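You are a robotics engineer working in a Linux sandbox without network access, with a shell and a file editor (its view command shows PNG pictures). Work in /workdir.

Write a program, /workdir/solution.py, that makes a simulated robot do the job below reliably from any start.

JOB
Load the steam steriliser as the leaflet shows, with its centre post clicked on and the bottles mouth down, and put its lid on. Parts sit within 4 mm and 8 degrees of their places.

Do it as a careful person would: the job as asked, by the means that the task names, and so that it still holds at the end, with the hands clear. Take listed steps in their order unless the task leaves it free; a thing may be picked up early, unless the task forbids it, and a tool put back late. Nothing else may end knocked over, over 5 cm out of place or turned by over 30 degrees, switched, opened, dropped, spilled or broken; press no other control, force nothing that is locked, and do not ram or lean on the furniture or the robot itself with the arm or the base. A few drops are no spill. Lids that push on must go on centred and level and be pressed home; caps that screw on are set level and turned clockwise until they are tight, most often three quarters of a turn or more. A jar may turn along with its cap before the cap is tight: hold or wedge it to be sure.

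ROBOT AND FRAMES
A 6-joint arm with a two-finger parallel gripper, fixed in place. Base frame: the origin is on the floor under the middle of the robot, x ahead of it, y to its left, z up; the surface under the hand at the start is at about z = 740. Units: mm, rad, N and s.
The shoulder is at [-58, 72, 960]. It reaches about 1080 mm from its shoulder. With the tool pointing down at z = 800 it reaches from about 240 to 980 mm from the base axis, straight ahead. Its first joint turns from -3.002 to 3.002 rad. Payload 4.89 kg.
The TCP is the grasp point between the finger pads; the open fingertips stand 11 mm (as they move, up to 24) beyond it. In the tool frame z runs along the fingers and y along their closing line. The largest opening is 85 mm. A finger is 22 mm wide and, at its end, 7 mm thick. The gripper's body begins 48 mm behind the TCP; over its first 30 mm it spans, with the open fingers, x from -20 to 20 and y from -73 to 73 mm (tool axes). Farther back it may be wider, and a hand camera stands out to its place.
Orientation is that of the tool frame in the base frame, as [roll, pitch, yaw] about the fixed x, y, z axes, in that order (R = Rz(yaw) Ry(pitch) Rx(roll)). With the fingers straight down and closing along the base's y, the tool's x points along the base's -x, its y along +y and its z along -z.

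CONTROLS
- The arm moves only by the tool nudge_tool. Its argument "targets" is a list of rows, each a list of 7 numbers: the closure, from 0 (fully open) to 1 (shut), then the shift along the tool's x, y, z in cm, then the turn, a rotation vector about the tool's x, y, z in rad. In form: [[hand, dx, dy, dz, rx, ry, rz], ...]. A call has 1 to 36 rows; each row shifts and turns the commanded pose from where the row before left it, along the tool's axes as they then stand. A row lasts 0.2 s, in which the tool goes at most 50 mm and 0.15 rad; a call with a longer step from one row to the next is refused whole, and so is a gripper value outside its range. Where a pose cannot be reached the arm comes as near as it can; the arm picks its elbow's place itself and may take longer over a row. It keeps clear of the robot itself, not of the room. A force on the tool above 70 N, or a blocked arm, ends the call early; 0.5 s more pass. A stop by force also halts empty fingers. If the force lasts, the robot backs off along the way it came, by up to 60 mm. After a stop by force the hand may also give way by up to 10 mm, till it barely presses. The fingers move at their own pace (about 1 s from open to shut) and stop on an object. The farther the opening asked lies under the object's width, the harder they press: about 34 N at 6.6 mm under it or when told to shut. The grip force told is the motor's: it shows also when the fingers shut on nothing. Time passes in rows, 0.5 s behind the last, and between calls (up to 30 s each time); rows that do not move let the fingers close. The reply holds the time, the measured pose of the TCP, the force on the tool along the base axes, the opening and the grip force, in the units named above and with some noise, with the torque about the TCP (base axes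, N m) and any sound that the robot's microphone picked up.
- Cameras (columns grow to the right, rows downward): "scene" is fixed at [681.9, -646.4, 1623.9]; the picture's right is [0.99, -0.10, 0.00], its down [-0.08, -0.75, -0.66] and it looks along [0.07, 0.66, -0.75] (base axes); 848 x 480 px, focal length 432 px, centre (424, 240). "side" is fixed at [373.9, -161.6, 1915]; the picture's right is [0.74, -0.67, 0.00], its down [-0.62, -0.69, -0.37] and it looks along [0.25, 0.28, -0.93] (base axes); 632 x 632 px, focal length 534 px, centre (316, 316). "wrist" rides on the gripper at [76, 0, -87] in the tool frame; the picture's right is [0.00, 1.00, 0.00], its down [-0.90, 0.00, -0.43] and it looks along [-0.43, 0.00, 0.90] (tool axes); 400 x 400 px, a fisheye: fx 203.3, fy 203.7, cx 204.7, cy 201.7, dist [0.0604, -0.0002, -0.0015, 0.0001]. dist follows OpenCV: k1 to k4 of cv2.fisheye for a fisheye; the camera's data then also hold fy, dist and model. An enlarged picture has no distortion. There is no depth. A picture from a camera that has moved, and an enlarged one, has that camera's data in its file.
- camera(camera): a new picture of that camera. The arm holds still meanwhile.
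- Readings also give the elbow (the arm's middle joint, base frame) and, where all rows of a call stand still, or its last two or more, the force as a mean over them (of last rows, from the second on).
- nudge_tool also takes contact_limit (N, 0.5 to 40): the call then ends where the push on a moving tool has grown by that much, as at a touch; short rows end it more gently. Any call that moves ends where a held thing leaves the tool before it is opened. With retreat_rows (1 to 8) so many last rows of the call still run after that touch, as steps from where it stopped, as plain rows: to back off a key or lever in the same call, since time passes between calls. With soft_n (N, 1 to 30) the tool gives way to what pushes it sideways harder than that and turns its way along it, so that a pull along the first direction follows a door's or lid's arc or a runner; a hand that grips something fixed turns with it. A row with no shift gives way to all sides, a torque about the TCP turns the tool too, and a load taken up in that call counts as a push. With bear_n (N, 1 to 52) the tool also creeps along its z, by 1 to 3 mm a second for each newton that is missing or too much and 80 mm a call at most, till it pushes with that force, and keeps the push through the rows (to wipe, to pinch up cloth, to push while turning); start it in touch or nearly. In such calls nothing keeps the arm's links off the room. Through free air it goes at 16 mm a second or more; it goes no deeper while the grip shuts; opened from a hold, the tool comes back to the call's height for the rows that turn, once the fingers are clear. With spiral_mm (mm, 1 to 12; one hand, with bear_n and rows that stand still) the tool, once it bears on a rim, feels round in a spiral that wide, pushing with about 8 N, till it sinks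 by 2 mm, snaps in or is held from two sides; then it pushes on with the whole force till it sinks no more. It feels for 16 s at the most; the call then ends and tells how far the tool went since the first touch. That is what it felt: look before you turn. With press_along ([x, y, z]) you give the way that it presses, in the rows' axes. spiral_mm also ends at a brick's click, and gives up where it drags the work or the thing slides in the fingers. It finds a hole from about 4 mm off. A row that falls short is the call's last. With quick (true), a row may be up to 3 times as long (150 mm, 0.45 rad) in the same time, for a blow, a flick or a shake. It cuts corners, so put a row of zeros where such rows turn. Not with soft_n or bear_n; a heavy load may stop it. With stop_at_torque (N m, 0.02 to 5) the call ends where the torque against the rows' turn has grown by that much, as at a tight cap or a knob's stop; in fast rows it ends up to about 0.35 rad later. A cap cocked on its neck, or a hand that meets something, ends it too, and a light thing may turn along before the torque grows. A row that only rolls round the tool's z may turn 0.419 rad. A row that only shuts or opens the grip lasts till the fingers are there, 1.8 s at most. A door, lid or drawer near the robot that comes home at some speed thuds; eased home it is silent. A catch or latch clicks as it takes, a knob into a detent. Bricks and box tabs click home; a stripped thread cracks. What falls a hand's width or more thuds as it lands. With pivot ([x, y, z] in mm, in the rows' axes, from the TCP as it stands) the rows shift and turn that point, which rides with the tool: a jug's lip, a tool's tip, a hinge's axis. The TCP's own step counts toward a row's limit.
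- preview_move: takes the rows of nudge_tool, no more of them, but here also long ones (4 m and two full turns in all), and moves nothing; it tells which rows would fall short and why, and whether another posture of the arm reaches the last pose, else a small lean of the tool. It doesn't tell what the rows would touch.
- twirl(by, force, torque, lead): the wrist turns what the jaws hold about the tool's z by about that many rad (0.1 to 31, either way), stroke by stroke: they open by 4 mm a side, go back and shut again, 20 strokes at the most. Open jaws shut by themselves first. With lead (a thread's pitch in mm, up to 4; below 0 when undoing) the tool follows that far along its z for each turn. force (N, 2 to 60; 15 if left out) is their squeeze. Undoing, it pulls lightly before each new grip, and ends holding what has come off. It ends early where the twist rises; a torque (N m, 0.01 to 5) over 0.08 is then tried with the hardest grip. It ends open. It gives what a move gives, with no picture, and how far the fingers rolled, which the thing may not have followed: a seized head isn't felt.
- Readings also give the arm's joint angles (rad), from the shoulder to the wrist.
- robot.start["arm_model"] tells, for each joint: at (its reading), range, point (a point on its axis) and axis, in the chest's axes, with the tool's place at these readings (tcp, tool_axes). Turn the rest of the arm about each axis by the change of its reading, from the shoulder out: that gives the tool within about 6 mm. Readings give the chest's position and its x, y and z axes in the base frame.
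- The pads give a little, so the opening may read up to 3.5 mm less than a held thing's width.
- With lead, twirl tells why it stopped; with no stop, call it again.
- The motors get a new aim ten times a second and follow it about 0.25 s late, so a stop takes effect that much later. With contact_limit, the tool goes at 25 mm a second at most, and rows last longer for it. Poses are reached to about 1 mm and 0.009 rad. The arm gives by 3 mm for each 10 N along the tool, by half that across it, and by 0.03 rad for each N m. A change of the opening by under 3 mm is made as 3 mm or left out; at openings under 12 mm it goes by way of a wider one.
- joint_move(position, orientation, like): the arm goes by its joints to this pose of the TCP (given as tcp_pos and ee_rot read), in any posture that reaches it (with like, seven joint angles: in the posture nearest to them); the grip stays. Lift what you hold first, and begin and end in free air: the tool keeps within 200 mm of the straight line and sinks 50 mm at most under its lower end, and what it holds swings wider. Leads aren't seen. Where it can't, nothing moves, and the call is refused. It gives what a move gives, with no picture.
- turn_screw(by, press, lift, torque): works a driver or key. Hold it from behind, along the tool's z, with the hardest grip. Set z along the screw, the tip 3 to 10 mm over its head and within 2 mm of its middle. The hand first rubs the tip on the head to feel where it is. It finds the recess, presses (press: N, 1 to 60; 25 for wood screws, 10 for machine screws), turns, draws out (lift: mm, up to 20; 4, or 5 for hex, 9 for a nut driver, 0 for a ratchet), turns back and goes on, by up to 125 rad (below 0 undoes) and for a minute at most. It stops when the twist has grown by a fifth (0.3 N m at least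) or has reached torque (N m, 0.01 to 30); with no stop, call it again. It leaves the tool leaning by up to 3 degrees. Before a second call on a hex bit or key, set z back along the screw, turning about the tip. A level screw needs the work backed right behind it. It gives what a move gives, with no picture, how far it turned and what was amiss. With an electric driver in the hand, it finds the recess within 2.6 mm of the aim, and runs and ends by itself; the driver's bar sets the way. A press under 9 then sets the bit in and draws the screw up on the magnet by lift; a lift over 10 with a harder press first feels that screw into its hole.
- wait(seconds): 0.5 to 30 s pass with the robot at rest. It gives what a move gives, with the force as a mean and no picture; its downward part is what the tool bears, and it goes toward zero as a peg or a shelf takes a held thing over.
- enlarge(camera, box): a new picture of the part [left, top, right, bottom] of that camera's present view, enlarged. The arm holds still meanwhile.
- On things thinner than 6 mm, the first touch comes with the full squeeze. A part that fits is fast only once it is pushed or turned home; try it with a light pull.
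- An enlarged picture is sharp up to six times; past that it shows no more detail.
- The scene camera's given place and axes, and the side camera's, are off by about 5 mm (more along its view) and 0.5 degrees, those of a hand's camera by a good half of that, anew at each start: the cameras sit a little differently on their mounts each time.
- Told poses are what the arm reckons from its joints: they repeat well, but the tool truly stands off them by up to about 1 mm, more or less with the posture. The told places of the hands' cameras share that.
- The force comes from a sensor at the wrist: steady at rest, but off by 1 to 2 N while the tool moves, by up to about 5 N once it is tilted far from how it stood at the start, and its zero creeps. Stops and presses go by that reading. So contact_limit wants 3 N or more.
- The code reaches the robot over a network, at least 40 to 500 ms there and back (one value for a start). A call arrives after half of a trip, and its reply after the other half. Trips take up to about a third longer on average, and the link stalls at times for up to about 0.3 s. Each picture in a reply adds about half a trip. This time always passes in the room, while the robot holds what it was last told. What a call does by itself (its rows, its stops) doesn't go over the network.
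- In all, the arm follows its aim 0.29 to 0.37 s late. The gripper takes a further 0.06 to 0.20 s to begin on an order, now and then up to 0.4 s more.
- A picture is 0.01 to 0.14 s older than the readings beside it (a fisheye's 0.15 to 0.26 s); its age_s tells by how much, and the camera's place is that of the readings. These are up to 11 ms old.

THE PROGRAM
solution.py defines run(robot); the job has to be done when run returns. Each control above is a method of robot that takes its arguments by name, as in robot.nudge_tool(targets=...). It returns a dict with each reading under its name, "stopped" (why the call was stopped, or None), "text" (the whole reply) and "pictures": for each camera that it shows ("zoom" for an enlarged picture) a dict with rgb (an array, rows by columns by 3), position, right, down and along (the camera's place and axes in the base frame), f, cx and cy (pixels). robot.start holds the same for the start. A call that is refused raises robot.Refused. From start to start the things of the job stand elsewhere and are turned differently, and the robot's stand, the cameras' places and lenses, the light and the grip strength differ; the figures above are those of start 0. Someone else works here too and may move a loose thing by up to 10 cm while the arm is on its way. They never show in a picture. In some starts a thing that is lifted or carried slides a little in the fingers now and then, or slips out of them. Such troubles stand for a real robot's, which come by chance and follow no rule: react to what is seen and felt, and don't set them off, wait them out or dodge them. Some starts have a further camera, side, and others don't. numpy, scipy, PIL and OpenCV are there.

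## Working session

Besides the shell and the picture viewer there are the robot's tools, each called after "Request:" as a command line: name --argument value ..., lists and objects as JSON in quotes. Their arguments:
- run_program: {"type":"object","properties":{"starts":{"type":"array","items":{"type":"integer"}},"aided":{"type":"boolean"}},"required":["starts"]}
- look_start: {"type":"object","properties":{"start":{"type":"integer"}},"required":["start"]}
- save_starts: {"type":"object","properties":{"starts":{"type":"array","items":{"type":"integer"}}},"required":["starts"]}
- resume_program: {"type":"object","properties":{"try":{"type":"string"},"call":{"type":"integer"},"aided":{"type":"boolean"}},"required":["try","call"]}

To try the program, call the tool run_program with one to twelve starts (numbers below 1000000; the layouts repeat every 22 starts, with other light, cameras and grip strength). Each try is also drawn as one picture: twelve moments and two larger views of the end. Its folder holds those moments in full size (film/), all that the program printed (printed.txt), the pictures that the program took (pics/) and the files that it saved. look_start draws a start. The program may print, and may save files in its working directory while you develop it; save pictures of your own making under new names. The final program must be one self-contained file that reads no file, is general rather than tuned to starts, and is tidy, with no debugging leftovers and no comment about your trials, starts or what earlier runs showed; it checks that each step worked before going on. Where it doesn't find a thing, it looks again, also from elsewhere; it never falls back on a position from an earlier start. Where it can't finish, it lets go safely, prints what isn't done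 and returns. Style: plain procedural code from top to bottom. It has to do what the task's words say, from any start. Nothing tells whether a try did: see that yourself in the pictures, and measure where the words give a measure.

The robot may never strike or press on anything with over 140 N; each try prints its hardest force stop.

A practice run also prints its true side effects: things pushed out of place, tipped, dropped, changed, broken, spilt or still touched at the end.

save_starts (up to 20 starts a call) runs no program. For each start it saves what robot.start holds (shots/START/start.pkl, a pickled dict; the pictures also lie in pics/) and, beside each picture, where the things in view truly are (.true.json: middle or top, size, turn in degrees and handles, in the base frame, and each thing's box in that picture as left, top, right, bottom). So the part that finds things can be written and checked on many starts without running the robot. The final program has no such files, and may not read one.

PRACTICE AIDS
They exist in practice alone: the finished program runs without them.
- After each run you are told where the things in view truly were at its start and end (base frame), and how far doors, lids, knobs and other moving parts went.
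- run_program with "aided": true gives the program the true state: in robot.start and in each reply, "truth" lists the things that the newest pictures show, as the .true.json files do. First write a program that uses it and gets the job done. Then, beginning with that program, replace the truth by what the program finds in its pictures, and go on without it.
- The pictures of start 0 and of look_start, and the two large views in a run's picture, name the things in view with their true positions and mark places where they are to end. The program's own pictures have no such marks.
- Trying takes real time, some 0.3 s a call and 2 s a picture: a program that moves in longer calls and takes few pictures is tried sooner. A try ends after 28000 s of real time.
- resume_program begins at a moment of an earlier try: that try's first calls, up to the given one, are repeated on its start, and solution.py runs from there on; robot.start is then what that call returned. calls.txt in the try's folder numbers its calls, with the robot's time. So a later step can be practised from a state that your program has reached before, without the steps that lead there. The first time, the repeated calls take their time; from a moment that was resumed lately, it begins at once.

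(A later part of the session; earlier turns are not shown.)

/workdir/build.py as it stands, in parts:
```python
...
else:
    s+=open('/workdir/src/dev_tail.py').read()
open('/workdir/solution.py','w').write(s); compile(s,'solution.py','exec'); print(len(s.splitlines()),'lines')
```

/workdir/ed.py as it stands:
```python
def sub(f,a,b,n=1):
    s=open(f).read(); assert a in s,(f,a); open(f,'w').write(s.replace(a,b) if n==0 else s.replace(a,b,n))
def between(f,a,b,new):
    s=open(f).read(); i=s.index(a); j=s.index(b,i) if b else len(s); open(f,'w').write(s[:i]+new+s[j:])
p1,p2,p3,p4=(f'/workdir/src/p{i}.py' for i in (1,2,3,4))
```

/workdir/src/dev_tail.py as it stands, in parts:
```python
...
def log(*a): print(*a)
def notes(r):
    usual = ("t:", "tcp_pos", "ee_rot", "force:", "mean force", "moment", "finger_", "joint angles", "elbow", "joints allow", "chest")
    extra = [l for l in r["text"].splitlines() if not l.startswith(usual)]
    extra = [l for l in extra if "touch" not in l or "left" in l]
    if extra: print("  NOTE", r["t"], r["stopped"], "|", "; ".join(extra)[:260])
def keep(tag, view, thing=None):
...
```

Request:
run_program --starts '[0,2,3,4,5,6,7,8,9,10]' --aided true

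```text
start 0: the program ran to its end; ended at 1038 s after 432 calls; force stops 0; side effects: none; picture: runs/010_start0/film.png
truly, at the start (base frame, mm): steriliser base middle [629.0, 134.0, 772.0], turned -45.0 degrees; bottle rack middle [405.0, 256.0, 763.0], turned -33.0 degrees; teat deck middle [709.0, -144.0, 756.0], turned 53.0 degrees; steriliser lid middle [1096.0, -6.0, 845.0], turned -132.0 degrees; washed bottle middle [539.0, 379.0, 793.0], turned 121.0 degrees; washed cover middle [191.0, 384.0, 764.0], turned -112.0 degrees; washed teat middle [459.0, 33.0, 758.0], turned 117.0 degrees; washed ring middle [854.0, -356.0, 750.0], turned -117.0 degrees; washed bottle middle [554.0, 541.0, 793.0], turned 174.0 degrees; washed cover middle [386.0, 469.0, 764.0], turned 66.0 degrees; washed teat middle [537.0, 13.0, 758.0], turned -169.0 degrees; washed ring middle [1016.0, -212.0, 750.0], turned -133.0 degrees; washed bottle middle [431.0, 565.0, 793.0], turned -148.0 degrees; washed cover middle [359.0, 633.0, 764.0], turned 154.0 degrees; washed teat middle [589.0, -48.0, 758.0], turned 147.0 degrees; washed ring middle [760.0, 239.0, 750.0], turned 160.0 degrees
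truly, at the end (base frame, mm): steriliser base middle [629.0, 134.0, 772.0], turned -45.0 degrees; bottle rack middle [628.0, 135.0, 813.0], turned -72.0 degrees; teat deck middle [628.0, 135.0, 922.0], turned 51.0 degrees; steriliser lid middle [630.0, 134.0, 897.0], turned -117.0 degrees; washed bottle middle [615.0, 75.0, 847.0], turned 112.0 degrees; washed cover middle [569.0, 116.0, 818.0], turned -171.0 degrees; washed teat middle [619.0, 75.0, 944.0], turned 114.0 degrees; washed ring middle [581.0, 174.0, 922.0], turned -118.0 degrees; washed bottle middle [581.0, 176.0, 847.0], turned 137.0 degrees; washed cover middle [640.0, 195.0, 818.0], turned -91.0 degrees; washed teat middle [685.0, 157.0, 944.0], turned -172.0 degrees; washed ring middle [685.0, 158.0, 922.0], turned -106.0 degrees; washed bottle middle [684.0, 154.0, 847.0], turned 169.0 degrees; washed cover middle [674.0, 94.0, 818.0], turned -165.0 degrees; washed teat middle [581.0, 173.0, 944.0], turned 173.0 degrees; washed ring middle [619.0, 76.0, 922.0], turned -157.0 degrees
the teat had been moved
cpu 56 t 1037.8

start 2: the program ran to its end; ended at 974 s after 401 calls; force stops 0; side effects: none; picture: runs/010_start2/film.png
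truly, at the start (base frame, mm): steriliser base middle [696.0, 234.0, 772.0], turned -45.0 degrees; bottle rack middle [388.0, 329.0, 763.0], turned -136.0 degrees; teat deck middle [792.0, -26.0, 756.0], turned -126.0 degrees; steriliser lid middle [1133.0, 131.0, 845.0], turned 29.0 degrees; washed bottle middle [677.0, 584.0, 793.0], turned 123.0 degrees; washed cover middle [213.0, 492.0, 764.0], turned 126.0 degrees; washed teat middle [493.0, 215.0, 758.0], turned 179.0 degrees; washed ring middle [836.0, -203.0, 750.0], turned -112.0 degrees; washed bottle middle [584.0, 616.0, 793.0], turned -177.0 degrees; washed cover middle [275.0, 576.0, 764.0], turned -109.0 degrees; washed teat middle [542.0, 166.0, 758.0], turned 154.0 degrees; washed ring middle [1009.0, -22.0, 750.0], turned 108.0 degrees; washed bottle middle [460.0, 688.0, 793.0], turned -143.0 degrees; washed cover middle [549.0, 443.0, 764.0], turned -115.0 degrees; washed teat middle [615.0, 50.0, 758.0], turned 65.0 degrees; washed ring middle [864.0, 181.0, 750.0], turned 143.0 degrees
truly, at the end (base frame, mm): steriliser base middle [696.0, 234.0, 772.0], turned -45.0 degrees; bottle rack middle [697.0, 235.0, 813.0], turned -175.0 degrees; teat deck middle [697.0, 235.0, 922.0], turned -55.0 degrees; steriliser lid middle [1133.0, 131.0, 845.0], turned 29.0 degrees; washed bottle middle [701.0, 175.0, 847.0], turned 125.0 degrees; washed cover middle [647.0, 200.0, 818.0], turned 87.0 degrees; washed teat middle [642.0, 260.0, 944.0], turned 179.0 degrees; washed ring middle [746.0, 270.0, 922.0], turned -76.0 degrees; washed bottle middle [641.0, 261.0, 847.0], turned 157.0 degrees; washed cover middle [752.0, 209.0, 818.0], turned -27.0 degrees; washed teat middle [747.0, 269.0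, 944.0], turned 157.0 degrees; washed ring middle [703.0, 174.0, 922.0], turned -176.0 degrees; washed bottle middle [746.0, 269.0, 847.0], turned 178.0 degrees; washed cover middle [692.0, 296.0, 818.0], turned 124.0 degrees; washed teat middle [703.0, 174.0, 944.0], turned 77.0 degrees; washed ring middle [642.0, 260.0, 922.0], turned 103.0 degrees
the fingers missed the teat
CRASH Traceback (most recent call last):
cpu 141 t 973.9

start 3: the program ran to its end; ended at 1176 s after 445 calls; force stops 0; side effects: none; picture: runs/010_start3/film.png
truly, at the start (base frame, mm): steriliser base middle [665.0, 170.0, 772.0], turned -45.0 degrees; bottle rack middle [352.0, 264.0, 763.0], turned -113.0 degrees; teat deck middle [794.0, -91.0, 756.0], turned -38.0 degrees; steriliser lid middle [1094.0, -8.0, 845.0], turned -20.0 degrees; washed bottle middle [518.0, 402.0, 793.0], turned 108.0 degrees; washed cover middle [385.0, 499.0, 764.0], turned 41.0 degrees; washed teat middle [618.0, 4.0, 758.0], turned 179.0 degrees; washed ring middle [871.0, -289.0, 750.0], turned 86.0 degrees; washed bottle middle [584.0, 465.0, 793.0], turned -175.0 degrees; washed cover middle [582.0, 325.0, 764.0], turned -143.0 degrees; washed teat middle [491.0, 111.0, 758.0], turned -46.0 degrees; washed ring middle [858.0, 70.0, 750.0], turned -161.0 degrees; washed bottle middle [459.0, 626.0, 793.0], turned -120.0 degrees; washed cover middle [306.0, 555.0, 764.0], turned -24.0 degrees; washed teat middle [534.0, -16.0, 758.0], turned -36.0 degrees; washed ring middle [858.0, 205.0, 750.0], turned 139.0 degrees
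truly, at the end (base frame, mm): steriliser base middle [665.0, 170.0, 772.0], turned -45.0 degrees; bottle rack middle [665.0, 171.0, 813.0], turned -139.0 degrees; teat deck middle [666.0, 171.0, 922.0], turned -19.0 degrees; steriliser lid middle [665.0, 170.0, 897.0], turned -2.0 degrees; washed bottle middle [704.0, 126.0, 847.0], turned 63.0 degrees; washed cover middle [626.0, 218.0, 818.0], turned -58.0 degrees; washed teat middle [706.0, 125.0, 944.0], turned -172.0 degrees; washed ring middle [607.0, 160.0, 922.0], turned 122.0 degrees; washed bottle middle [685.0, 229.0, 847.0], turned 164.0 degrees; washed cover middle [645.0, 114.0, 818.0], turned -135.0 degrees; washed teat middle [686.0, 229.0, 944.0], turned -41.0 degrees; washed ring middle [687.0, 229.0, 922.0], turned -108.0 degrees; washed bottle middle [604.0, 160.0, 847.0], turned -161.0 degrees; washed cover middle [724.0, 182.0, 818.0], turned 167.0 degrees; washed teat middle [606.0, 160.0, 944.0], turned -20.0 degrees; washed ring middle [707.0, 126.0, 922.0], turned 121.0 degrees
the cover had been moved
the fingers missed the teat
cpu 55 t 1176.1

start 4: the program ran to its end; ended at 1051 s after 477 calls; force stops 0; side effects: none; picture: runs/010_start4/film.png
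truly, at the start (base frame, mm): steriliser base middle [700.0, 205.0, 772.0], turned -45.0 degrees; bottle rack middle [440.0, 307.0, 763.0], turned 55.0 degrees; teat deck middle [854.0, -57.0, 756.0], turned 138.0 degrees; steriliser lid middle [1122.0, 28.0, 845.0], turned 43.0 degrees; washed bottle middle [720.0, 428.0, 793.0], turned 141.0 degrees; washed cover middle [457.0, 638.0, 764.0], turned 1.0 degrees; washed teat middle [576.0, 408.0, 758.0], turned 172.0 degrees; washed ring middle [962.0, -234.0, 750.0], turned 180.0 degrees; washed bottle middle [529.0, 517.0, 793.0], turned -144.0 degrees; washed cover middle [329.0, 444.0, 764.0], turned 122.0 degrees; washed teat middle [605.0, 60.0, 758.0], turned 123.0 degrees; washed ring middle [1074.0, -152.0, 750.0], turned 77.0 degrees; washed bottle middle [596.0, 585.0, 793.0], turned -136.0 degrees; washed cover middle [207.0, 392.0, 764.0], turned -52.0 degrees; washed teat middle [675.0, 7.0, 758.0], turned 159.0 degrees; washed ring middle [928.0, 134.0, 750.0], turned -77.0 degrees
truly, at the end (base frame, mm): steriliser base middle [700.0, 205.0, 772.0], turned -45.0 degrees; bottle rack middle [701.0, 206.0, 813.0], turned 34.0 degrees; teat deck middle [701.0, 206.0, 922.0], turned 157.0 degrees; steriliser lid middle [701.0, 205.0, 897.0], turned 59.0 degrees; washed bottle middle [665.0, 256.0, 847.0], turned 101.0 degrees; washed cover middle [727.0, 260.0, 818.0], turned -170.0 degrees; washed teat middle [677.0, 150.0, 944.0], turned 152.0 degrees; washed ring middle [761.0, 215.0, 922.0], turned -149.0 degrees; washed bottle middle [673.0, 151.0, 847.0], turned -178.0 degrees; washed cover middle [640.0, 201.0, 818.0], turned 68.0 degrees; washed teat middle [761.0, 214.0, 944.0],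 turned 134.0 degrees; washed ring middle [664.0, 256.0, 922.0], turned 108.0 degrees; washed bottle middle [760.0, 210.0, 847.0], turned -167.0 degrees; washed cover middle [735.0, 156.0, 818.0], turned 4.0 degrees; washed teat middle [664.0, 255.0, 944.0], turned -178.0 degrees; washed ring middle [677.0, 150.0, 922.0], turned -35.0 degrees
the fingers missed the teat
the fingers missed the teat
the fingers missed the teat
the fingers missed the teat
the fingers missed the teat
cpu 55 t 1051.3

start 5: the program ran to its end; ended at 752 s after 337 calls; force stops 0; side effects: none; picture: runs/010_start5/film.png
truly, at the start (base frame, mm): steriliser base middle [594.0, 170.0, 772.0], turned -45.0 degrees; bottle rack middle [342.0, 271.0, 763.0], turned -31.0 degrees; teat deck middle [742.0, -108.0, 756.0], turned 63.0 degrees; steriliser lid middle [1090.0, 47.0, 845.0], turned 55.0 degrees; washed bottle middle [584.0, 449.0, 793.0], turned 152.0 degrees; washed cover middle [214.0, 380.0, 764.0], turned -168.0 degrees; washed teat middle [433.0, 106.0, 758.0], turned 163.0 degrees; washed ring middle [825.0, -315.0, 750.0], turned -141.0 degrees; washed bottle middle [416.0, 468.0, 793.0], turned -169.0 degrees; washed cover middle [276.0, 513.0, 764.0], turned 28.0 degrees; washed teat middle [506.0, 38.0, 758.0], turned -83.0 degrees; washed ring middle [1010.0, -195.0, 750.0], turned 106.0 degrees; washed bottle middle [465.0, 624.0, 793.0], turned -126.0 degrees; washed cover middle [598.0, 574.0, 764.0], turned -90.0 degrees; washed teat middle [612.0, -17.0, 758.0], turned 139.0 degrees; washed ring middle [839.0, 93.0, 750.0], turned 101.0 degrees
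truly, at the end (base frame, mm): steriliser base middle [594.0, 170.0, 772.0], turned -45.0 degrees; bottle rack middle [593.0, 170.0, 813.0], turned -62.0 degrees; teat deck middle [742.0, -108.0, 756.0], turned 63.0 degrees; steriliser lid middle [1090.0, 47.0, 845.0], turned 55.0 degrees; washed bottle middle [590.0, 108.0, 847.0], turned 153.0 degrees; washed cover middle [644.0, 139.0, 818.0], turned -88.0 degrees; washed teat middle [433.0, 106.0, 758.0], turned 163.0 degrees; washed ring middle [825.0, -315.0, 750.0], turned -141.0 degrees; washed bottle middle [541.0, 201.0, 847.0], turned 156.0 degrees; washed cover middle [594.0, 231.0, 818.0], turned -128.0 degrees; washed teat middle [506.0, 38.0, 758.0], turned -83.0 degrees; washed ring middle [1010.0, -195.0, 750.0], turned 106.0 degrees; washed bottle middle [441.0, 737.0, 766.0], turned 66.0 degrees; washed cover middle [538.0, 141.0, 818.0], turned -118.0 degrees; washed teat middle [612.0, -17.0, 758.0], turned 139.0 degrees; washed ring middle [839.0, 93.0, 750.0], turned 101.0 degrees
the hand was stopped
the hand was stopped
the bottle can't be found
CRASH Traceback (most recent call last):
cpu 66 t 752.1

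start 6: the program ran to its end; ended at 995 s after 388 calls; force stops 0; side effects: none; picture: runs/010_start6/film.png
truly, at the start (base frame, mm): steriliser base middle [609.0, 55.0, 772.0], turned -51.0 degrees; bottle rack middle [377.0, 159.0, 763.0], turned -140.0 degrees; teat deck middle [756.0, -165.0, 756.0], turned -45.0 degrees; steriliser lid middle [1114.0, -65.0, 845.0], turned -159.0 degrees; washed bottle middle [602.0, 388.0, 793.0], turned 149.0 degrees; washed cover middle [184.0, 330.0, 764.0], turned 102.0 degrees; washed teat middle [443.0, -22.0, 758.0], turned -33.0 degrees; washed ring middle [999.0, -291.0, 750.0], turned -117.0 degrees; washed bottle middle [487.0, 378.0, 793.0], turned -174.0 degrees; washed cover middle [229.0, 242.0, 764.0], turned -17.0 degrees; washed teat middle [549.0, 283.0, 758.0], turned 100.0 degrees; washed ring middle [823.0, -345.0, 750.0], turned -156.0 degrees; washed bottle middle [531.0, 522.0, 793.0], turned -118.0 degrees; washed cover middle [375.0, 525.0, 764.0], turned 98.0 degrees; washed teat middle [524.0, -107.0, 758.0], turned 159.0 degrees; washed ring middle [749.0, 156.0, 750.0], turned 77.0 degrees
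truly, at the end (base frame, mm): steriliser base middle [609.0, 55.0, 772.0], turned -51.0 degrees; bottle rack middle [609.0, 54.0, 813.0], turned -162.0 degrees; teat deck middle [756.0, -165.0, 756.0], turned -45.0 degrees; steriliser lid middle [1114.0, -65.0, 845.0], turned -159.0 degrees; washed bottle middle [512.0, 456.0, 766.0], turned -126.0 degrees; washed cover middle [590.0, 112.0, 818.0], turned -83.0 degrees; washed teat middle [443.0, -22.0, 758.0], turned -33.0 degrees; washed ring middle [999.0, -291.0, 750.0], turned -117.0 degrees; washed bottle middle [548.0, 67.0, 847.0], turned 154.0 degrees; washed cover middle [569.0, 10.0, 818.0], turned 109.0 degrees; washed teat middle [549.0, 283.0, 758.0], turned 100.0 degrees; washed ring middle [823.0, -345.0, 750.0], turned -156.0 degrees; washed bottle middle [649.0, 99.0, 847.0], turned -157.0 degrees; washed cover middle [669.0, 41.0, 818.0], turned 80.0 degrees; washed teat middle [524.0, -107.0, 758.0], turned 159.0 degrees; washed ring middle [749.0, 156.0, 750.0], turned 77.0 degrees
the hand was stopped
the bottle had been moved
the bottle had been moved
the bottle had been moved
the bottle had been moved
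Not done: the bottle isn't loaded
cpu 78 t 994.2

start 7: the program ran to its end; ended at 770 s after 297 calls; force stops 0; side effects: none; picture: runs/010_start7/film.png
truly, at the start (base frame, mm): steriliser base middle [664.0, 324.0, 772.0], turned -45.0 degrees; bottle rack middle [458.0, 512.0, 763.0], turned -50.0 degrees; teat deck middle [769.0, 84.0, 756.0], turned -47.0 degrees; steriliser lid middle [1111.0, 212.0, 845.0], turned 169.0 degrees; washed bottle middle [636.0, 607.0, 793.0], turned 107.0 degrees; washed cover middle [186.0, 530.0, 764.0], turned -31.0 degrees; washed teat middle [347.0, 327.0, 758.0], turned -149.0 degrees; washed ring middle [850.0, -44.0, 750.0], turned 40.0 degrees; washed bottle middle [565.0, 676.0, 793.0], turned -164.0 degrees; washed cover middle [318.0, 599.0, 764.0], turned -23.0 degrees; washed teat middle [511.0, 250.0, 758.0], turned -114.0 degrees; washed ring middle [912.0, -87.0, 750.0], turned -52.0 degrees; washed bottle middle [471.0, 717.0, 793.0], turned -117.0 degrees; washed cover middle [363.0, 762.0, 764.0], turned 115.0 degrees; washed teat middle [859.0, 280.0, 758.0], turned -109.0 degrees; washed ring middle [812.0, 434.0, 750.0], turned -167.0 degrees
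truly, at the end (base frame, mm): steriliser base middle [664.0, 324.0, 772.0], turned -45.0 degrees; bottle rack middle [663.0, 324.0, 813.0], turned -74.0 degrees; teat deck middle [663.0, 324.0, 922.0], turned -74.0 degrees; steriliser lid middle [1111.0, 212.0, 845.0], turned 169.0 degrees; washed bottle middle [646.0, 265.0, 847.0], turned 81.0 degrees; washed cover middle [706.0, 282.0, 818.0], turned 32.0 degrees; washed teat middle [347.0, 327.0, 758.0], turned -149.0 degrees; washed ring middle [850.0, -44.0, 750.0], turned 40.0 degrees; washed bottle middle [721.0, 340.0, 847.0], turned 170.0 degrees; washed cover middle [604.0, 308.0, 818.0], turned -76.0 degrees; washed teat middle [510.0, 251.0, 758.0], turned -108.0 degrees; washed ring middle [912.0, -87.0, 750.0], turned -52.0 degrees; washed bottle middle [618.0, 366.0, 847.0], turned -175.0 degrees; washed cover middle [678.0, 382.0, 818.0], turned -57.0 degrees; washed teat middle [859.0, 280.0, 758.0], turned -109.0 degrees; washed ring middle [812.0, 434.0, 750.0], turned -167.0 degrees
the fingers missed the teat
the fingers missed the teat
the fingers missed the teat
the fingers missed the teat
the fingers missed the teat
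Not done: the teat isn't loaded
cpu 47 t 769.6

start 8: the program ran to its end; ended at 1005 s after 372 calls; force stops 0; side effects: none; picture: runs/010_start8/film.png
truly, at the start (base frame, mm): steriliser base middle [672.0, 253.0, 772.0], turned 132.0 degrees; bottle rack middle [452.0, 430.0, 763.0], turned -144.0 degrees; teat deck middle [769.0, 18.0, 756.0], turned -47.0 degrees; steriliser lid middle [1133.0, 61.0, 845.0], turned -170.0 degrees; washed bottle middle [608.0, 520.0, 793.0], turned 126.0 degrees; washed cover middle [317.0, 326.0, 764.0], turned -69.0 degrees; washed teat middle [513.0, 182.0, 758.0], turned -161.0 degrees; washed ring middle [927.0, -97.0, 750.0], turned 163.0 degrees; washed bottle middle [562.0, 605.0, 793.0], turned -162.0 degrees; washed cover middle [310.0, 669.0, 764.0], turned 123.0 degrees; washed teat middle [548.0, 92.0, 758.0], turned -87.0 degrees; washed ring middle [863.0, -157.0, 750.0], turned -132.0 degrees; washed bottle middle [536.0, 707.0, 793.0], turned -150.0 degrees; washed cover middle [239.0, 494.0, 764.0], turned -74.0 degrees; washed teat middle [639.0, -42.0, 758.0], turned -153.0 degrees; washed ring middle [798.0, 354.0, 750.0], turned 35.0 degrees
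truly, at the end (base frame, mm): steriliser base middle [672.0, 253.0, 772.0], turned 132.0 degrees; bottle rack middle [671.0, 253.0, 813.0], turned 176.0 degrees; teat deck middle [671.0, 252.0, 922.0], turned -64.0 degrees; steriliser lid middle [1133.0, 61.0, 845.0], turned -170.0 degrees; washed bottle middle [619.0, 287.0, 847.0], turned 101.0 degrees; washed cover middle [616.0, 226.0, 818.0], turned -100.0 degrees; washed teat middle [621.0, 286.0, 944.0], turned -157.0 degrees; washed ring middle [927.0, -97.0, 750.0], turned 163.0 degrees; washed bottle middle [724.0, 280.0, 847.0], turned 170.0 degrees; washed cover middle [720.0, 219.0, 818.0], turned -159.0 degrees; washed teat middle [581.0, 54.0, 758.0], turned -95.0 degrees; washed ring middle [863.0, -157.0, 750.0], turned -132.0 degrees; washed bottle middle [665.0, 191.0, 847.0], turned -166.0 degrees; washed cover middle [675.0, 314.0, 818.0], turned 122.0 degrees; washed teat middle [726.0, 279.0, 944.0], turned -124.0 degrees; washed ring middle [798.0, 354.0, 750.0], turned 35.0 degrees
the teat had been moved
the fingers missed the teat
the fingers missed the teat
the fingers missed the teat
the fingers missed the teat
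the fingers missed the teat
the fingers missed the teat
the fingers missed the teat
the fingers missed the teat
Not done: the teat isn't loaded
cpu 85 t 1004.4

start 9: the program ran to its end; ended at 731 s after 317 calls; force stops 0; side effects: none; picture: runs/010_start9/film.png
truly, at the start (base frame, mm): steriliser base middle [657.0, 83.0, 772.0], turned -50.0 degrees; bottle rack middle [419.0, 206.0, 763.0], turned -41.0 degrees; teat deck middle [742.0, -204.0, 756.0], turned 144.0 degrees; steriliser lid middle [1135.0, -56.0, 845.0], turned 131.0 degrees; washed bottle middle [620.0, 316.0, 793.0], turned 119.0 degrees; washed cover middle [352.0, 495.0, 764.0], turned 150.0 degrees; washed teat middle [450.0, 37.0, 758.0], turned 93.0 degrees; washed ring middle [869.0, -76.0, 750.0], turned 173.0 degrees; washed bottle middle [647.0, 489.0, 793.0], turned -176.0 degrees; washed cover middle [164.0, 340.0, 764.0], turned -101.0 degrees; washed teat middle [518.0, -39.0, 758.0], turned 33.0 degrees; washed ring middle [922.0, -282.0, 750.0], turned -141.0 degrees; washed bottle middle [542.0, 451.0, 793.0], turned -92.0 degrees; washed cover middle [442.0, 636.0, 764.0], turned -83.0 degrees; washed teat middle [607.0, -98.0, 758.0], turned 127.0 degrees; washed ring middle [899.0, 16.0, 750.0], turned 134.0 degrees
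truly, at the end (base frame, mm): steriliser base middle [657.0, 83.0, 772.0], turned -50.0 degrees; bottle rack middle [656.0, 84.0, 813.0], turned -78.0 degrees; teat deck middle [656.0, 84.0, 922.0], turned 163.0 degrees; steriliser lid middle [1135.0, -56.0, 845.0], turned 131.0 degrees; washed bottle middle [613.0, 129.0, 847.0], turned 88.0 degrees; washed cover middle [595.0, 71.0, 818.0], turned 99.0 degrees; washed teat middle [450.0, 41.0, 758.0], turned 92.0 degrees; washed ring middle [869.0, -76.0, 750.0], turned 173.0 degrees; washed bottle middle [715.0, 98.0, 847.0], turned 153.0 degrees; washed cover middle [697.0, 39.0, 818.0], turned -73.0 degrees; washed teat middle [518.0, -39.0, 758.0], turned 33.0 degrees; washed ring middle [922.0, -282.0, 750.0], turned -141.0 degrees; washed bottle middle [637.0, 26.0, 847.0], turned -109.0 degrees; washed cover middle [674.0, 143.0, 818.0], turned 108.0 degrees; washed teat middle [607.0, -98.0, 758.0], turned 127.0 degrees; washed ring middle [899.0, 16.0, 750.0], turned 134.0 degrees
the hand was stopped
the fingers missed the teat
the fingers missed the teat
the fingers missed the teat
the fingers missed the teat
the fingers missed the teat
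Not done: the teat isn't loaded
cpu 80 t 731.1

start 10: the program ran to its end; ended at 712 s after 301 calls; force stops 0; side effects: none; picture: runs/010_start10/film.png
truly, at the start (base frame, mm): steriliser base middle [594.0, 99.0, 772.0], turned -45.0 degrees; bottle rack middle [307.0, 244.0, 763.0], turned 137.0 degrees; teat deck middle [701.0, -164.0, 756.0], turned -135.0 degrees; steriliser lid middle [1085.0, -25.0, 845.0], turned 28.0 degrees; washed bottle middle [571.0, 339.0, 793.0], turned 138.0 degrees; washed cover middle [190.0, 479.0, 764.0], turned -150.0 degrees; washed teat middle [365.0, 107.0, 758.0], turned -3.0 degrees; washed ring middle [786.0, -389.0, 750.0], turned -24.0 degrees; washed bottle middle [446.0, 433.0, 793.0], turned -179.0 degrees; washed cover middle [527.0, 615.0, 764.0], turned 43.0 degrees; washed teat middle [440.0, -29.0, 758.0], turned 157.0 degrees; washed ring middle [877.0, -220.0, 750.0], turned 13.0 degrees; washed bottle middle [313.0, 487.0, 793.0], turned -136.0 degrees; washed cover middle [524.0, 483.0, 764.0], turned -114.0 degrees; washed teat middle [530.0, -74.0, 758.0], turned 26.0 degrees; washed ring middle [793.0, 22.0, 750.0], turned 58.0 degrees
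truly, at the end (base frame, mm): steriliser base middle [594.0, 99.0, 772.0], turned -45.0 degrees; bottle rack middle [595.0, 99.0, 813.0], turned 103.0 degrees; teat deck middle [595.0, 99.0, 922.0], turned -137.0 degrees; steriliser lid middle [1085.0, -25.0, 845.0], turned 28.0 degrees; washed bottle middle [635.0, 54.0, 847.0], turned 102.0 degrees; washed cover middle [654.0, 112.0, 818.0], turned -26.0 degrees; washed teat middle [365.0, 107.0, 758.0], turned -3.0 degrees; washed ring middle [786.0, -389.0, 750.0], turned -24.0 degrees; washed bottle middle [612.0, 156.0, 847.0], turned 156.0 degrees; washed cover middle [553.0, 143.0, 818.0], turned -55.0 degrees; washed teat middle [440.0, -29.0, 758.0], turned 157.0 degrees; washed ring middle [877.0, -220.0, 750.0], turned 13.0 degrees; washed bottle middle [534.0, 85.0, 847.0], turned 172.0 degrees; washed cover middle [576.0, 40.0, 818.0], turned -119.0 degrees; washed teat middle [530.0, -75.0, 758.0], turned 28.0 degrees; washed ring middle [793.0, 22.0, 750.0], turned 58.0 degrees
the fingers missed the teat
the fingers missed the teat
the fingers missed the teat
the fingers missed the teat
the fingers missed the teat
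Not done: the teat isn't loaded
cpu 82 t 711.7
```

```bash
cd /workdir; cd runs; for s in 0 2 3 4 5 6 7 8 9 10; do echo "== $s"; grep -v "NOTE.*contact\|NOTE.*push" 010_start$s/log.txt | grep "NOTE\|LOST\|found again\|slack\|short:\|  top\|missing \['\|Error" | cut -c1-230 | head -12; done; grep -h -m2 "NOTE" 010_start0/log.txt; grep -h "gripped teat" 010_start{7,8,0}/log.txt | cut -c1-26 | tr '\n' ' '; grep -A30 CRASH 010_start2/log.txt | tail -8
```

```text
== 0
  NOTE 172.2 stopped in row 11: the force on the tool changed by as much as was asked; the commanded pose now lies on the row's line, as far along as the tool got | stopped in row 11: the force on the tool changed by as much as wa
  NOTE 214.8 stopped in row 14: the force on the tool changed by as much as was asked; the commanded pose now lies on the row's line, as far along as the tool got | stopped in row 14: the force on the tool changed by as much as wa
  NOTE 223.2 None | heard: snap
  NOTE 244.0 stopped in row 12: the force on the tool changed by as much as was asked; the commanded pose now lies on the row's line, as far along as the tool got | stopped in row 12: the force on the tool changed by as much as wa
  top -1.4538627717000314 False
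  NOTE 310.9 stopped in row 9: the force on the tool changed by as much as was asked; the commanded pose now lies on the row's line, as far along as the tool got | stopped in row 9: the force on the tool changed by as much as was 
  NOTE 358.5 stopped in row 10: the force on the tool changed by as much as was asked; the commanded pose now lies on the row's line, as far along as the tool got | stopped in row 10: the force on the tool changed by as much as wa
  NOTE 408.1 stopped in row 9: the force on the tool changed by as much as was asked; the commanded pose now lies on the row's line, as far along as the tool got | stopped in row 9: the force on the tool changed by as much as was 
  NOTE 455.9 stopped in row 20: the force on the tool changed by as much as was asked; the commanded pose now lies on the row's line, as far along as the tool got | stopped in row 20: the force on the tool changed by as much as wa
  NOTE 500.8 stopped in row 20: the force on the tool changed by as much as was asked; the commanded pose now lies on the row's line, as far along as the tool got | stopped in row 20: the force on the tool changed by as much as wa
  NOTE 548.9 stopped in row 21: the force on the tool changed by as much as was asked; the commanded pose now lies on the row's line, as far along as the tool got | stopped in row 21: the force on the tool changed by as much as wa
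  NOTE 588.7 stopped in row 20: the force on the tool changed by as much as was asked; the commanded pose now lies on the row's line, as far along as the tool got | stopped in row 20: the force on the tool changed by as much as wa
== 2
missing ['ring', 'cup', 'soother'] (array([869.53717906, 397.12082681, 740.        ]), array([0.74871229, 0.66289509, 0.        ]))
missing ['cup'] (array([867.28717906, 397.12082681, 740.        ]), array([0.75612232, 0.65443031, 0.        ]))
missing ['cup'] (array([869.53717906, 397.12082681, 740.        ]), array([0.74871229, 0.66289509, 0.        ]))
  NOTE 313.1 stopped in row 11: the force on the tool changed by as much as was asked; the commanded pose now lies on the row's line, as far along as the tool got | stopped in row 11: the force on the tool changed by as much as wa
  NOTE 354.9 stopped in row 14: the force on the tool changed by as much as was asked; the commanded pose now lies on the row's line, as far along as the tool got | stopped in row 14: the force on the tool changed by as much as wa
  NOTE 362.8 None | heard: snap
  NOTE 383.7 stopped in row 11: the force on the tool changed by as much as was asked; the commanded pose now lies on the row's line, as far along as the tool got | stopped in row 11: the force on the tool changed by as much as wa
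  top -0.5860263678508622 False
  NOTE 452.2 stopped in row 9: the force on the tool changed by as much as was asked; the commanded pose now lies on the row's line, as far along as the tool got | stopped in row 9: the force on the tool changed by as much as was 
  NOTE 496.1 stopped in row 9: the force on the tool changed by as much as was asked; the commanded pose now lies on the row's line, as far along as the tool got | stopped in row 9: the force on the tool changed by as much as was 
  NOTE 541.4 stopped in row 9: the force on the tool changed by as much as was asked; the commanded pose now lies on the row's line, as far along as the tool got | stopped in row 9: the force on the tool changed by as much as was 
  NOTE 588.0 stopped in row 21: the force on the tool changed by as much as was asked; the commanded pose now lies on the row's line, as far along as the tool got | stopped in row 21: the force on the tool changed by as much as wa
== 3
  NOTE 186.7 stopped in row 12: the force on the tool changed by as much as was asked; the commanded pose now lies on the row's line, as far along as the tool got | stopped in row 12: the force on the tool changed by as much as wa
  NOTE 228.5 stopped in row 7: the force on the tool changed by as much as was asked; the commanded pose now lies on the row's line, as far along as the tool got | stopped in row 7: the force on the tool changed by as much as was 
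  NOTE 255.6 stopped in row 12: the force on the tool changed by as much as was asked; the commanded pose now lies on the row's line, as far along as the tool got | stopped in row 12: the force on the tool changed by as much as wa
  NOTE 266.9 None | heard: snap
  top 0.215006512792697 False
found again cover [307. 556. 740.] [397. 578. 740.]
  NOTE 350.8 stopped in row 9: the force on the tool changed by as much as was asked; the commanded pose now lies on the row's line, as far along as the tool got | stopped in row 9: the force on the tool changed by as much as was 
  NOTE 404.5 stopped in row 8: the force on the tool changed by as much as was asked; the commanded pose now lies on the row's line, as far along as the tool got | stopped in row 8: the force on the tool changed by as much as was 
  NOTE 455.1 stopped in row 9: the force on the tool changed by as much as was asked; the commanded pose now lies on the row's line, as far along as the tool got | stopped in row 9: the force on the tool changed by as much as was 
  NOTE 505.0 stopped in row 21: the force on the tool changed by as much as was asked; the commanded pose now lies on the row's line, as far along as the tool got | stopped in row 21: the force on the tool changed by as much as wa
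  NOTE 556.6 stopped in row 20: the force on the tool changed by as much as was asked; the commanded pose now lies on the row's line, as far along as the tool got | stopped in row 20: the force on the tool changed by as much as wa
  NOTE 604.6 stopped in row 20: the force on the tool changed by as much as was asked; the commanded pose now lies on the row's line, as far along as the tool got | stopped in row 20: the force on the tool changed by as much as wa
== 4
  NOTE 161.6 stopped in row 12: the force on the tool changed by as much as was asked; the commanded pose now lies on the row's line, as far along as the tool got | stopped in row 12: the force on the tool changed by as much as wa
  NOTE 200.2 stopped in row 14: the force on the tool changed by as much as was asked; the commanded pose now lies on the row's line, as far along as the tool got | stopped in row 14: the force on the tool changed by as much as wa
  NOTE 207.9 None | heard: snap
  NOTE 227.8 stopped in row 11: the force on the tool changed by as much as was asked; the commanded pose now lies on the row's line, as far along as the tool got | stopped in row 11: the force on the tool changed by as much as wa
  top -1.2399613284282034 False
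  NOTE 292.5 stopped in row 9: the force on the tool changed by as much as was asked; the commanded pose now lies on the row's line, as far along as the tool got | stopped in row 9: the force on the tool changed by as much as was 
  NOTE 336.3 stopped in row 10: the force on the tool changed by as much as was asked; the commanded pose now lies on the row's line, as far along as the tool got | stopped in row 10: the force on the tool changed by as much as wa
  NOTE 381.2 stopped in row 10: the force on the tool changed by as much as was asked; the commanded pose now lies on the row's line, as far along as the tool got | stopped in row 10: the force on the tool changed by as much as wa
  NOTE 424.6 stopped in row 21: the force on the tool changed by as much as was asked; the commanded pose now lies on the row's line, as far along as the tool got | stopped in row 21: the force on the tool changed by as much as wa
  NOTE 465.9 stopped in row 20: the force on the tool changed by as much as was asked; the commanded pose now lies on the row's line, as far along as the tool got | stopped in row 20: the force on the tool changed by as much as wa
  NOTE 509.7 stopped in row 21: the force on the tool changed by as much as was asked; the commanded pose now lies on the row's line, as far along as the tool got | stopped in row 21: the force on the tool changed by as much as wa
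  NOTE 547.2 stopped in row 19: the force on the tool changed by as much as was asked; the commanded pose now lies on the row's line, as far along as the tool got | stopped in row 19: the force on the tool changed by as much as wa
== 5
  NOTE 152.8 stopped in row 8: the held thing left the tool; the commanded pose is now the measured one | heard: thud; stopped in row 8: the held thing left the tool; the commanded pose is now the measured one
LOST? [356. 269. 845.] 0.0 28.7
found again rack [356. 269. 740.] [341. 269. 740.]
  NOTE 202.8 stopped in row 12: the force on the tool changed by as much as was asked; the commanded pose now lies on the row's line, as far along as the tool got | stopped in row 12: the force on the tool changed by as much as wa
  NOTE 241.4 stopped in row 14: the force on the tool changed by as much as was asked; the commanded pose now lies on the row's line, as far along as the tool got | stopped in row 14: the force on the tool changed by as much as wa
  NOTE 248.6 None | heard: snap
  NOTE 266.8 stopped in row 11: the force on the tool changed by as much as was asked; the commanded pose now lies on the row's line, as far along as the tool got | stopped in row 11: the force on the tool changed by as much as wa
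  top -1.1704133870705369 False
  NOTE 326.7 stopped in row 10: the force on the tool changed by as much as was asked; the commanded pose now lies on the row's line, as far along as the tool got | stopped in row 10: the force on the tool changed by as much as wa
  NOTE 372.9 stopped in row 10: the force on the tool changed by as much as was asked; the commanded pose now lies on the row's line, as far along as the tool got | stopped in row 10: the force on the tool changed by as much as wa
  NOTE 414.9 stopped in row 10: the force on the tool changed by as much as was asked; the commanded pose now lies on the row's line, as far along as the tool got | stopped in row 10: the force on the tool changed by as much as wa
  NOTE 457.9 stopped in row 21: the force on the tool changed by as much as was asked; the commanded pose now lies on the row's line, as far along as the tool got | stopped in row 21: the force on the tool changed by as much as wa
== 6
  NOTE 175.3 stopped in row 9: the force on the tool changed by as much as was asked; the commanded pose now lies on the row's line, as far along as the tool got | stopped in row 9: the force on the tool changed by as much as was 
  NOTE 223.1 stopped in row 9: the force on the tool changed by as much as was asked; the commanded pose now lies on the row's line, as far along as the tool got | stopped in row 9: the force on the tool changed by as much as was 
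  NOTE 250.7 stopped in row 11: the force on the tool changed by as much as was asked; the commanded pose now lies on the row's line, as far along as the tool got | stopped in row 11: the force on the tool changed by as much as wa
  NOTE 259.5 None | heard: snap
  top -0.06267407606045339 False
  NOTE 321.2 stopped in row 10: the force on the tool changed by as much as was asked; the commanded pose now lies on the row's line, as far along as the tool got | stopped in row 10: the force on the tool changed by as much as wa
  NOTE 370.3 stopped in row 10: the force on the tool changed by as much as was asked; the commanded pose now lies on the row's line, as far along as the tool got | stopped in row 10: the force on the tool changed by as much as wa
  NOTE 416.4 stopped in row 10: the force on the tool changed by as much as was asked; the commanded pose now lies on the row's line, as far along as the tool got | stopped in row 10: the force on the tool changed by as much as wa
  NOTE 467.1 stopped in row 20: the force on the tool changed by as much as was asked; the commanded pose now lies on the row's line, as far along as the tool got | stopped in row 20: the force on the tool changed by as much as wa
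  NOTE 512.5 stopped in row 17: the force on the tool changed by as much as was asked; the commanded pose now lies on the row's line, as far along as the tool got | stopped in row 17: the force on the tool changed by as much as wa
  NOTE 543.0 stopped in row 9: the held thing left the tool; the commanded pose is now the measured one | heard: thud; stopped in row 9: the held thing left the tool; the commanded pose is now the measured one
LOST? [603. 389. 975.] 46.8 0.1
== 7
  NOTE 175.6 stopped in row 11: the force on the tool changed by as much as was asked; the commanded pose now lies on the row's line, as far along as the tool got | stopped in row 11: the force on the tool changed by as much as wa
  NOTE 222.6 stopped in row 11: the force on the tool changed by as much as was asked; the commanded pose now lies on the row's line, as far along as the tool got | stopped in row 11: the force on the tool changed by as much as wa
  NOTE 266.7 stopped in row 14: the force on the tool changed by as much as was asked; the commanded pose now lies on the row's line, as far along as the tool got | stopped in row 14: the force on the tool changed by as much as wa
  NOTE 275.5 None | heard: snap
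  NOTE 299.3 stopped in row 12: the force on the tool changed by as much as was asked; the commanded pose now lies on the row's line, as far along as the tool got | stopped in row 12: the force on the tool changed by as much as wa
  top -1.0166246920664723 False
  NOTE 373.3 stopped in row 10: the force on the tool changed by as much as was asked; the commanded pose now lies on the row's line, as far along as the tool got | stopped in row 10: the force on the tool changed by as much as wa
  NOTE 422.1 stopped in row 10: the force on the tool changed by as much as was asked; the commanded pose now lies on the row's line, as far along as the tool got | stopped in row 10: the force on the tool changed by as much as wa
  NOTE 473.4 stopped in row 10: the force on the tool changed by as much as was asked; the commanded pose now lies on the row's line, as far along as the tool got | stopped in row 10: the force on the tool changed by as much as wa
  NOTE 523.7 stopped in row 20: the force on the tool changed by as much as was asked; the commanded pose now lies on the row's line, as far along as the tool got | stopped in row 20: the force on the tool changed by as much as wa
  NOTE 569.3 stopped in row 19: the force on the tool changed by as much as was asked; the commanded pose now lies on the row's line, as far along as the tool got | stopped in row 19: the force on the tool changed by as much as wa
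  NOTE 619.2 stopped in row 20: the force on the tool changed by as much as was asked; the commanded pose now lies on the row's line, as far along as the tool got | stopped in row 20: the force on the tool changed by as much as wa
== 8
missing ['cover'] (array([845.61975665, 433.56212888, 740.        ]), array([0.7434159 , 0.66882943, 0.        ]))
  NOTE 262.8 stopped in row 12: the force on the tool changed by as much as was asked; the commanded pose now lies on the row's line, as far along as the tool got | stopped in row 12: the force on the tool changed by as much as wa
  NOTE 314.1 stopped in row 15: the force on the tool changed by as much as was asked; the commanded pose now lies on the row's line, as far along as the tool got | stopped in row 15: the force on the tool changed by as much as wa
  NOTE 323.7 None | heard: snap
  NOTE 346.9 stopped in row 11: the force on the tool changed by as much as was asked; the commanded pose now lies on the row's line, as far along as the tool got | stopped in row 11: the force on the tool changed by as much as wa
  top -1.0746182542144322 False
  NOTE 427.6 stopped in row 9: the force on the tool changed by as much as was asked; the commanded pose now lies on the row's line, as far along as the tool got | stopped in row 9: the force on the tool changed by as much as was 
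  NOTE 481.8 stopped in row 10: the force on the tool changed by as much as was asked; the commanded pose now lies on the row's line, as far along as the tool got | stopped in row 10: the force on the tool changed by as much as wa
  NOTE 530.6 stopped in row 9: the force on the tool changed by as much as was asked; the commanded pose now lies on the row's line, as far along as the tool got | stopped in row 9: the force on the tool changed by as much as was 
  NOTE 581.6 stopped in row 20: the force on the tool changed by as much as was asked; the commanded pose now lies on the row's line, as far along as the tool got | stopped in row 20: the force on the tool changed by as much as wa
  NOTE 629.1 stopped in row 20: the force on the tool changed by as much as was asked; the commanded pose now lies on the row's line, as far along as the tool got | stopped in row 20: the force on the tool changed by as much as wa
  NOTE 681.6 stopped in row 20: the force on the tool changed by as much as was asked; the commanded pose now lies on the row's line, as far along as the tool got | stopped in row 20: the force on the tool changed by as much as wa
== 9
missing ['ring'] (array([915.70233733, 229.86547734, 740.        ]), array([0.73278318, 0.6804622 , 0.        ]))
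  NOTE 208.7 stopped in row 7: the held thing left the tool; the commanded pose is now the measured one | stopped in row 7: the held thing left the tool; the commanded pose is now the measured one
LOST? [418. 205. 769.] 0.0 21.7
found again rack [418. 205. 740.] [419. 206. 740.]
  NOTE 259.6 stopped in row 11: the force on the tool changed by as much as was asked; the commanded pose now lies on the row's line, as far along as the tool got | stopped in row 11: the force on the tool changed by as much as wa
  NOTE 298.9 stopped in row 13: the force on the tool changed by as much as was asked; the commanded pose now lies on the row's line, as far along as the tool got | stopped in row 13: the force on the tool changed by as much as wa
  NOTE 304.8 None | heard: snap
  NOTE 324.5 stopped in row 11: the force on the tool changed by as much as was asked; the commanded pose now lies on the row's line, as far along as the tool got | stopped in row 11: the force on the tool changed by as much as wa
  top -0.9858456049606668 False
  NOTE 387.4 stopped in row 10: the force on the tool changed by as much as was asked; the commanded pose now lies on the row's line, as far along as the tool got | stopped in row 10: the force on the tool changed by as much as wa
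  NOTE 430.7 stopped in row 10: the force on the tool changed by as much as was asked; the commanded pose now lies on the row's line, as far along as the tool got | stopped in row 10: the force on the tool changed by as much as wa
  NOTE 473.7 stopped in row 9: the force on the tool changed by as much as was asked; the commanded pose now lies on the row's line, as far along as the tool got | stopped in row 9: the force on the tool changed by as much as was 
== 10
missing ['ring'] (array([745.8587422 , 301.77344921, 740.        ]), array([0.70581442, 0.70839678, 0.        ]))
  NOTE 227.4 stopped in row 12: the force on the tool changed by as much as was asked; the commanded pose now lies on the row's line, as far along as the tool got | stopped in row 12: the force on the tool changed by as much as wa
  NOTE 269.5 stopped in row 13: the force on the tool changed by as much as was asked; the commanded pose now lies on the row's line, as far along as the tool got | stopped in row 13: the force on the tool changed by as much as wa
  NOTE 275.5 None | heard: snap
  NOTE 296.6 stopped in row 11: the force on the tool changed by as much as was asked; the commanded pose now lies on the row's line, as far along as the tool got | stopped in row 11: the force on the tool changed by as much as wa
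  top -1.3271007023907937 False
  NOTE 363.9 stopped in row 10: the force on the tool changed by as much as was asked; the commanded pose now lies on the row's line, as far along as the tool got | stopped in row 10: the force on the tool changed by as much as wa
  NOTE 409.4 stopped in row 9: the force on the tool changed by as much as was asked; the commanded pose now lies on the row's line, as far along as the tool got | stopped in row 9: the force on the tool changed by as much as was 
  NOTE 454.9 stopped in row 9: the force on the tool changed by as much as was asked; the commanded pose now lies on the row's line, as far along as the tool got | stopped in row 9: the force on the tool changed by as much as was 
  NOTE 498.5 stopped in row 20: the force on the tool changed by as much as was asked; the commanded pose now lies on the row's line, as far along as the tool got | stopped in row 20: the force on the tool changed by as much as wa
  NOTE 542.2 stopped in row 20: the force on the tool changed by as much as was asked; the commanded pose now lies on the row's line, as far along as the tool got | stopped in row 20: the force on the tool changed by as much as wa
  NOTE 582.8 stopped in row 21: the force on the tool changed by as much as was asked; the commanded pose now lies on the row's line, as far along as the tool got | stopped in row 21: the force on the tool changed by as much as wa
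  NOTE 172.2 stopped in row 11: the force on the tool changed by as much as was asked; the commanded pose now lies on the row's line, as far along as the tool got | stopped in row 11: the force on the tool changed by as much as was asked; the commanded pose now lies on the row's line, as far along as the tool got
  NOTE 214.8 stopped in row 14: the force on the tool changed by as much as was asked; the commanded pose now lies on the row's line, as far along as the tool got | stopped in row 14: the force on the tool changed by as much as was asked; the commanded pose now lies on the row's line, as far along as the tool got
  gripped teat 27.2 0.0 [0   gripped teat 26.0 2.3 [0   gripped teat 26.0 2.8 [0   gripped teat 25.5 2.4 [0   gripped teat 25.5 2.8 [0   gripped teat 26.0 2.9 [0   gripped teat 26.0 3.2 [0   gripped teat 28.5 0.7 [0   gripped teat 26.0 2.7 [0   gripped teat 25.7 3.0 [0   gripped teat 28.5 1.7 [0   gripped teat 25.7 2.5 [0   gripped teat 25.7 2.9 [-   gripped teat 25.7 2.8 [0   gripped teat 25.7 2.9 [0   gripped teat 27.1 7.3 [-   gripped teat 24.8 3.1 [-   gripped teat 25.6 3.7 [-     load(kind, angle)
    ~~~~^^^^^^^^^^^^^
  File "solution.py", line 1259, in load
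    cost, pose, thing = min(plans, key=lambda plan: plan[0])
                        ~~~^^^^^^^^^^^^^^^^^^^^^^^^^^^^^^^^^
ValueError: min() iterable argument is empty

cpu 141 t 973.9
```

```bash
cd /workdir && python3 - <<'E'
from ed import *
sub('src/dev_tail.py','''    extra = [l for l in extra if "touch" not in l or "left" in l]
    if extra: print("  NOTE", r["t"], r["stopped"], "|", "; ".join(extra)[:260])''','''    extra = [l.split("; the commanded")[0] for l in extra if "as much as was asked" not in l]
    if extra: print("  NOTE", r["t"], "; ".join(extra)[:160])''')
E
cd runs; sed -i -E '/as much as was asked/d; s/; the commanded pose is now the measured one//g' 010_*/log.txt
for s in 5 6 9; do echo "== $s"; grep -B7 -A3 "left the tool" 010_start$s/log.txt | grep -v "held .* 0.0 0\.\|truth-err\|sight" | cut -c1-130; done
python3 - <<'E'
import re,glob
for f in sorted(glob.glob('010_*/log.txt')):
    L=open(f).read().splitlines()
    for i,l in enumerate(L):
        m=re.match(r'  truth-err (\w+) \[([^\]]*)\]',l)
        if m and 'held' in L[i-1] and max(abs(float(x)) for x in m[2].split())>2.2 and m[1]!='post': print(f[4:11],L[i-2].strip(),'|',L[i-1].strip(),'|',l.strip())
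E
grep -h "^  short" 010_*/log.txt | awk '{print $2}' | sort -n | tr '\n' ' '; echo; grep -h -B2 "heard: snap" 010_*/log.txt | grep press | tr '\n' ' '
```

```text
== 5
rack None cost 0.0 [0.77 0.   0.   0.  ] 130.7
  gripped rack 17.7 36.1 [-0.5, -1.1, 2.1]
  held rack [ 0.2 -0.7 -0.5] -1.0 0.85 0.61
  NOTE 152.8 stopped in row 8: the held thing left the tool | heard: thud; stopped in row 8: the held thing left the tool
the hand was stopped
LOST? [356. 269. 845.] 0.0 28.7
found again rack [356. 269. 740.] [341. 269. 740.]
--
bottle 330 cost 0.2 [1. 0. 0. 0.] 502.4
  gripped bottle 51.6 21.4 [0.4, -1.0, 2.6]
  held bottle [ 0.6 -0.3  0.7] 14.0 0.97 0.58
  NOTE 525.4 stopped in row 8: the held thing left the tool | stopped in row 8: the held thing left the tool
the hand was stopped
LOST? [466. 624. 932.] 46.8 0.0
found again bottle [466. 624. 740.] [394. 703. 740.]
== 6
bottle 330 cost 0.2 [0.62 0.   0.   0.  ] 517.7
  gripped bottle 52.1 20.0 [0.7, -0.4, 0.9]
  held bottle [ 0.4 -0.   0.4] 13.0 0.87 0.6
  NOTE 543.0 stopped in row 9: the held thing left the tool | heard: thud; stopped in row 9: the held thing left the tool
the hand was stopped
LOST? [603. 389. 975.] 46.8 0.1
found again bottle [603. 389. 740.] [395. 656. 740.]
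== 9
missing [] (array([915.9361518 , 229.79619017, 740.        ]), array([0.73288383, 0.6803538 , 0.        ]))
calibration [ -0.0024   0.002    0.0001   0.5104  -1.0151  -1.2921 418.4587 206.1176   1.373 ] 0.13 [27, 26, 25, 28, 29]
rack None cost 0.0 [0.78 0.   0.   0.  ] 189.5
  gripped rack 18.0 25.8 [-0.4, 0.4, 0.3]
  NOTE 208.7 stopped in row 7: the held thing left the tool | stopped in row 7: the held thing left the tool
the hand was stopped
LOST? [418. 205. 769.] 0.0 21.7
found again rack [418. 205. 740.] [419. 206. 740.]
start4/ held lid [-0.2 -0.2 -0. ] 0.0 0.53 0.6 | held lid [-4.3  0.1  7.5] -34.0 0.49 0.63 | truth-err lid [-4.  -1.1  0.4] [208.0, 208.0, 211.0]
start4/ held lid [-0.5 -0.3  0. ] 0.0 0.55 0.58 | held lid [-4.1  0.1  6.5] -28.0 0.62 0.59 | truth-err lid [-4.5 -2.   0.3] [208.0, 208.0, 211.0]
start6/ held rack [-0.3  0.3  0. ] 0.0 0.23 0.72 | held rack [ 0.2 -0.5  4.8] 2.0 0.92 0.72 | truth-err rack [0.4 1.6 5.2] [187.0, 187.0, 46.0]
start6/ held bottle [-0.4  0.2  0. ] 0.0 0.28 0.57 | held bottle [ 4.2 -0.1  5.4] 34.0 0.7 0.6 | truth-err bottle [1.2 0.6 6.6] [54.0, 54.0, 106.0]
start7/ held bottle [ 2.1 -0.2  0. ] 0.0 0.55 0.57 | held bottle [ 3.3 -0.   5.1] 31.0 0.95 0.6 | truth-err bottle [1.2 0.5 4.6] [54.0, 54.0, 106.0]
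-4.0 -4.0 -1.2 -1.0 -1.0 -0.8 -0.7 -0.6 -0.6 -0.5 -0.5 -0.5 -0.4 -0.4 -0.4 -0.4 -0.4 -0.4 -0.3 -0.3 -0.3 -0.2 -0.2 -0.2 -0.2 -0.2 -0.2 -0.2 -0.1 -0.1 -0.1 -0.1 -0.1 -0.1 -0.1 -0.1 -0.1 -0.1 -0.0 -0.0 -0.0 -0.0 -0.0 -0.0 0.0 0.0 0.0 0.0 0.0 0.0 0.0 0.0 0.0 0.0 0.0 0.0 0.0 0.0 0.0 0.0 0.0 0.0 0.0 0.1 0.1 0.1 0.1 0.1 0.1 0.1 0.1 0.1 0.2 0.2 0.2 0.2 0.2 0.2 0.2 0.2 0.2 0.2 0.2 0.2 0.2 0.2 0.2 0.3 0.3 0.3 0.3 0.3 0.3 0.3 0.3 0.4 0.4 0.4 0.4 0.4 0.4 0.4 0.4 0.5 0.5 0.6 0.7 0.8 0.8 1.1 1.1 1.4 1.5 4.6 4.7 5.5 5.9 6.0 6.5 6.7 6.7 11.3 12.4 21.2 
   press -0.3 9.1    press -0.4 13.9    press -0.2 4.0    press -0.4 9.7    press -0.2 8.1    press -0.3 12.0    press -0.4 11.8    press -0.6 15.2    press -0.3 9.1    press -0.5 13.2    press -0.3 8.8    press -0.5 13.2    press -0.2 8.3    press -0.3 12.6    press -0.2 7.5    press -0.3 11.8    press -0.3 8.2    press -0.4 12.0    press -0.1 5.2    press -0.3 11.0 
```

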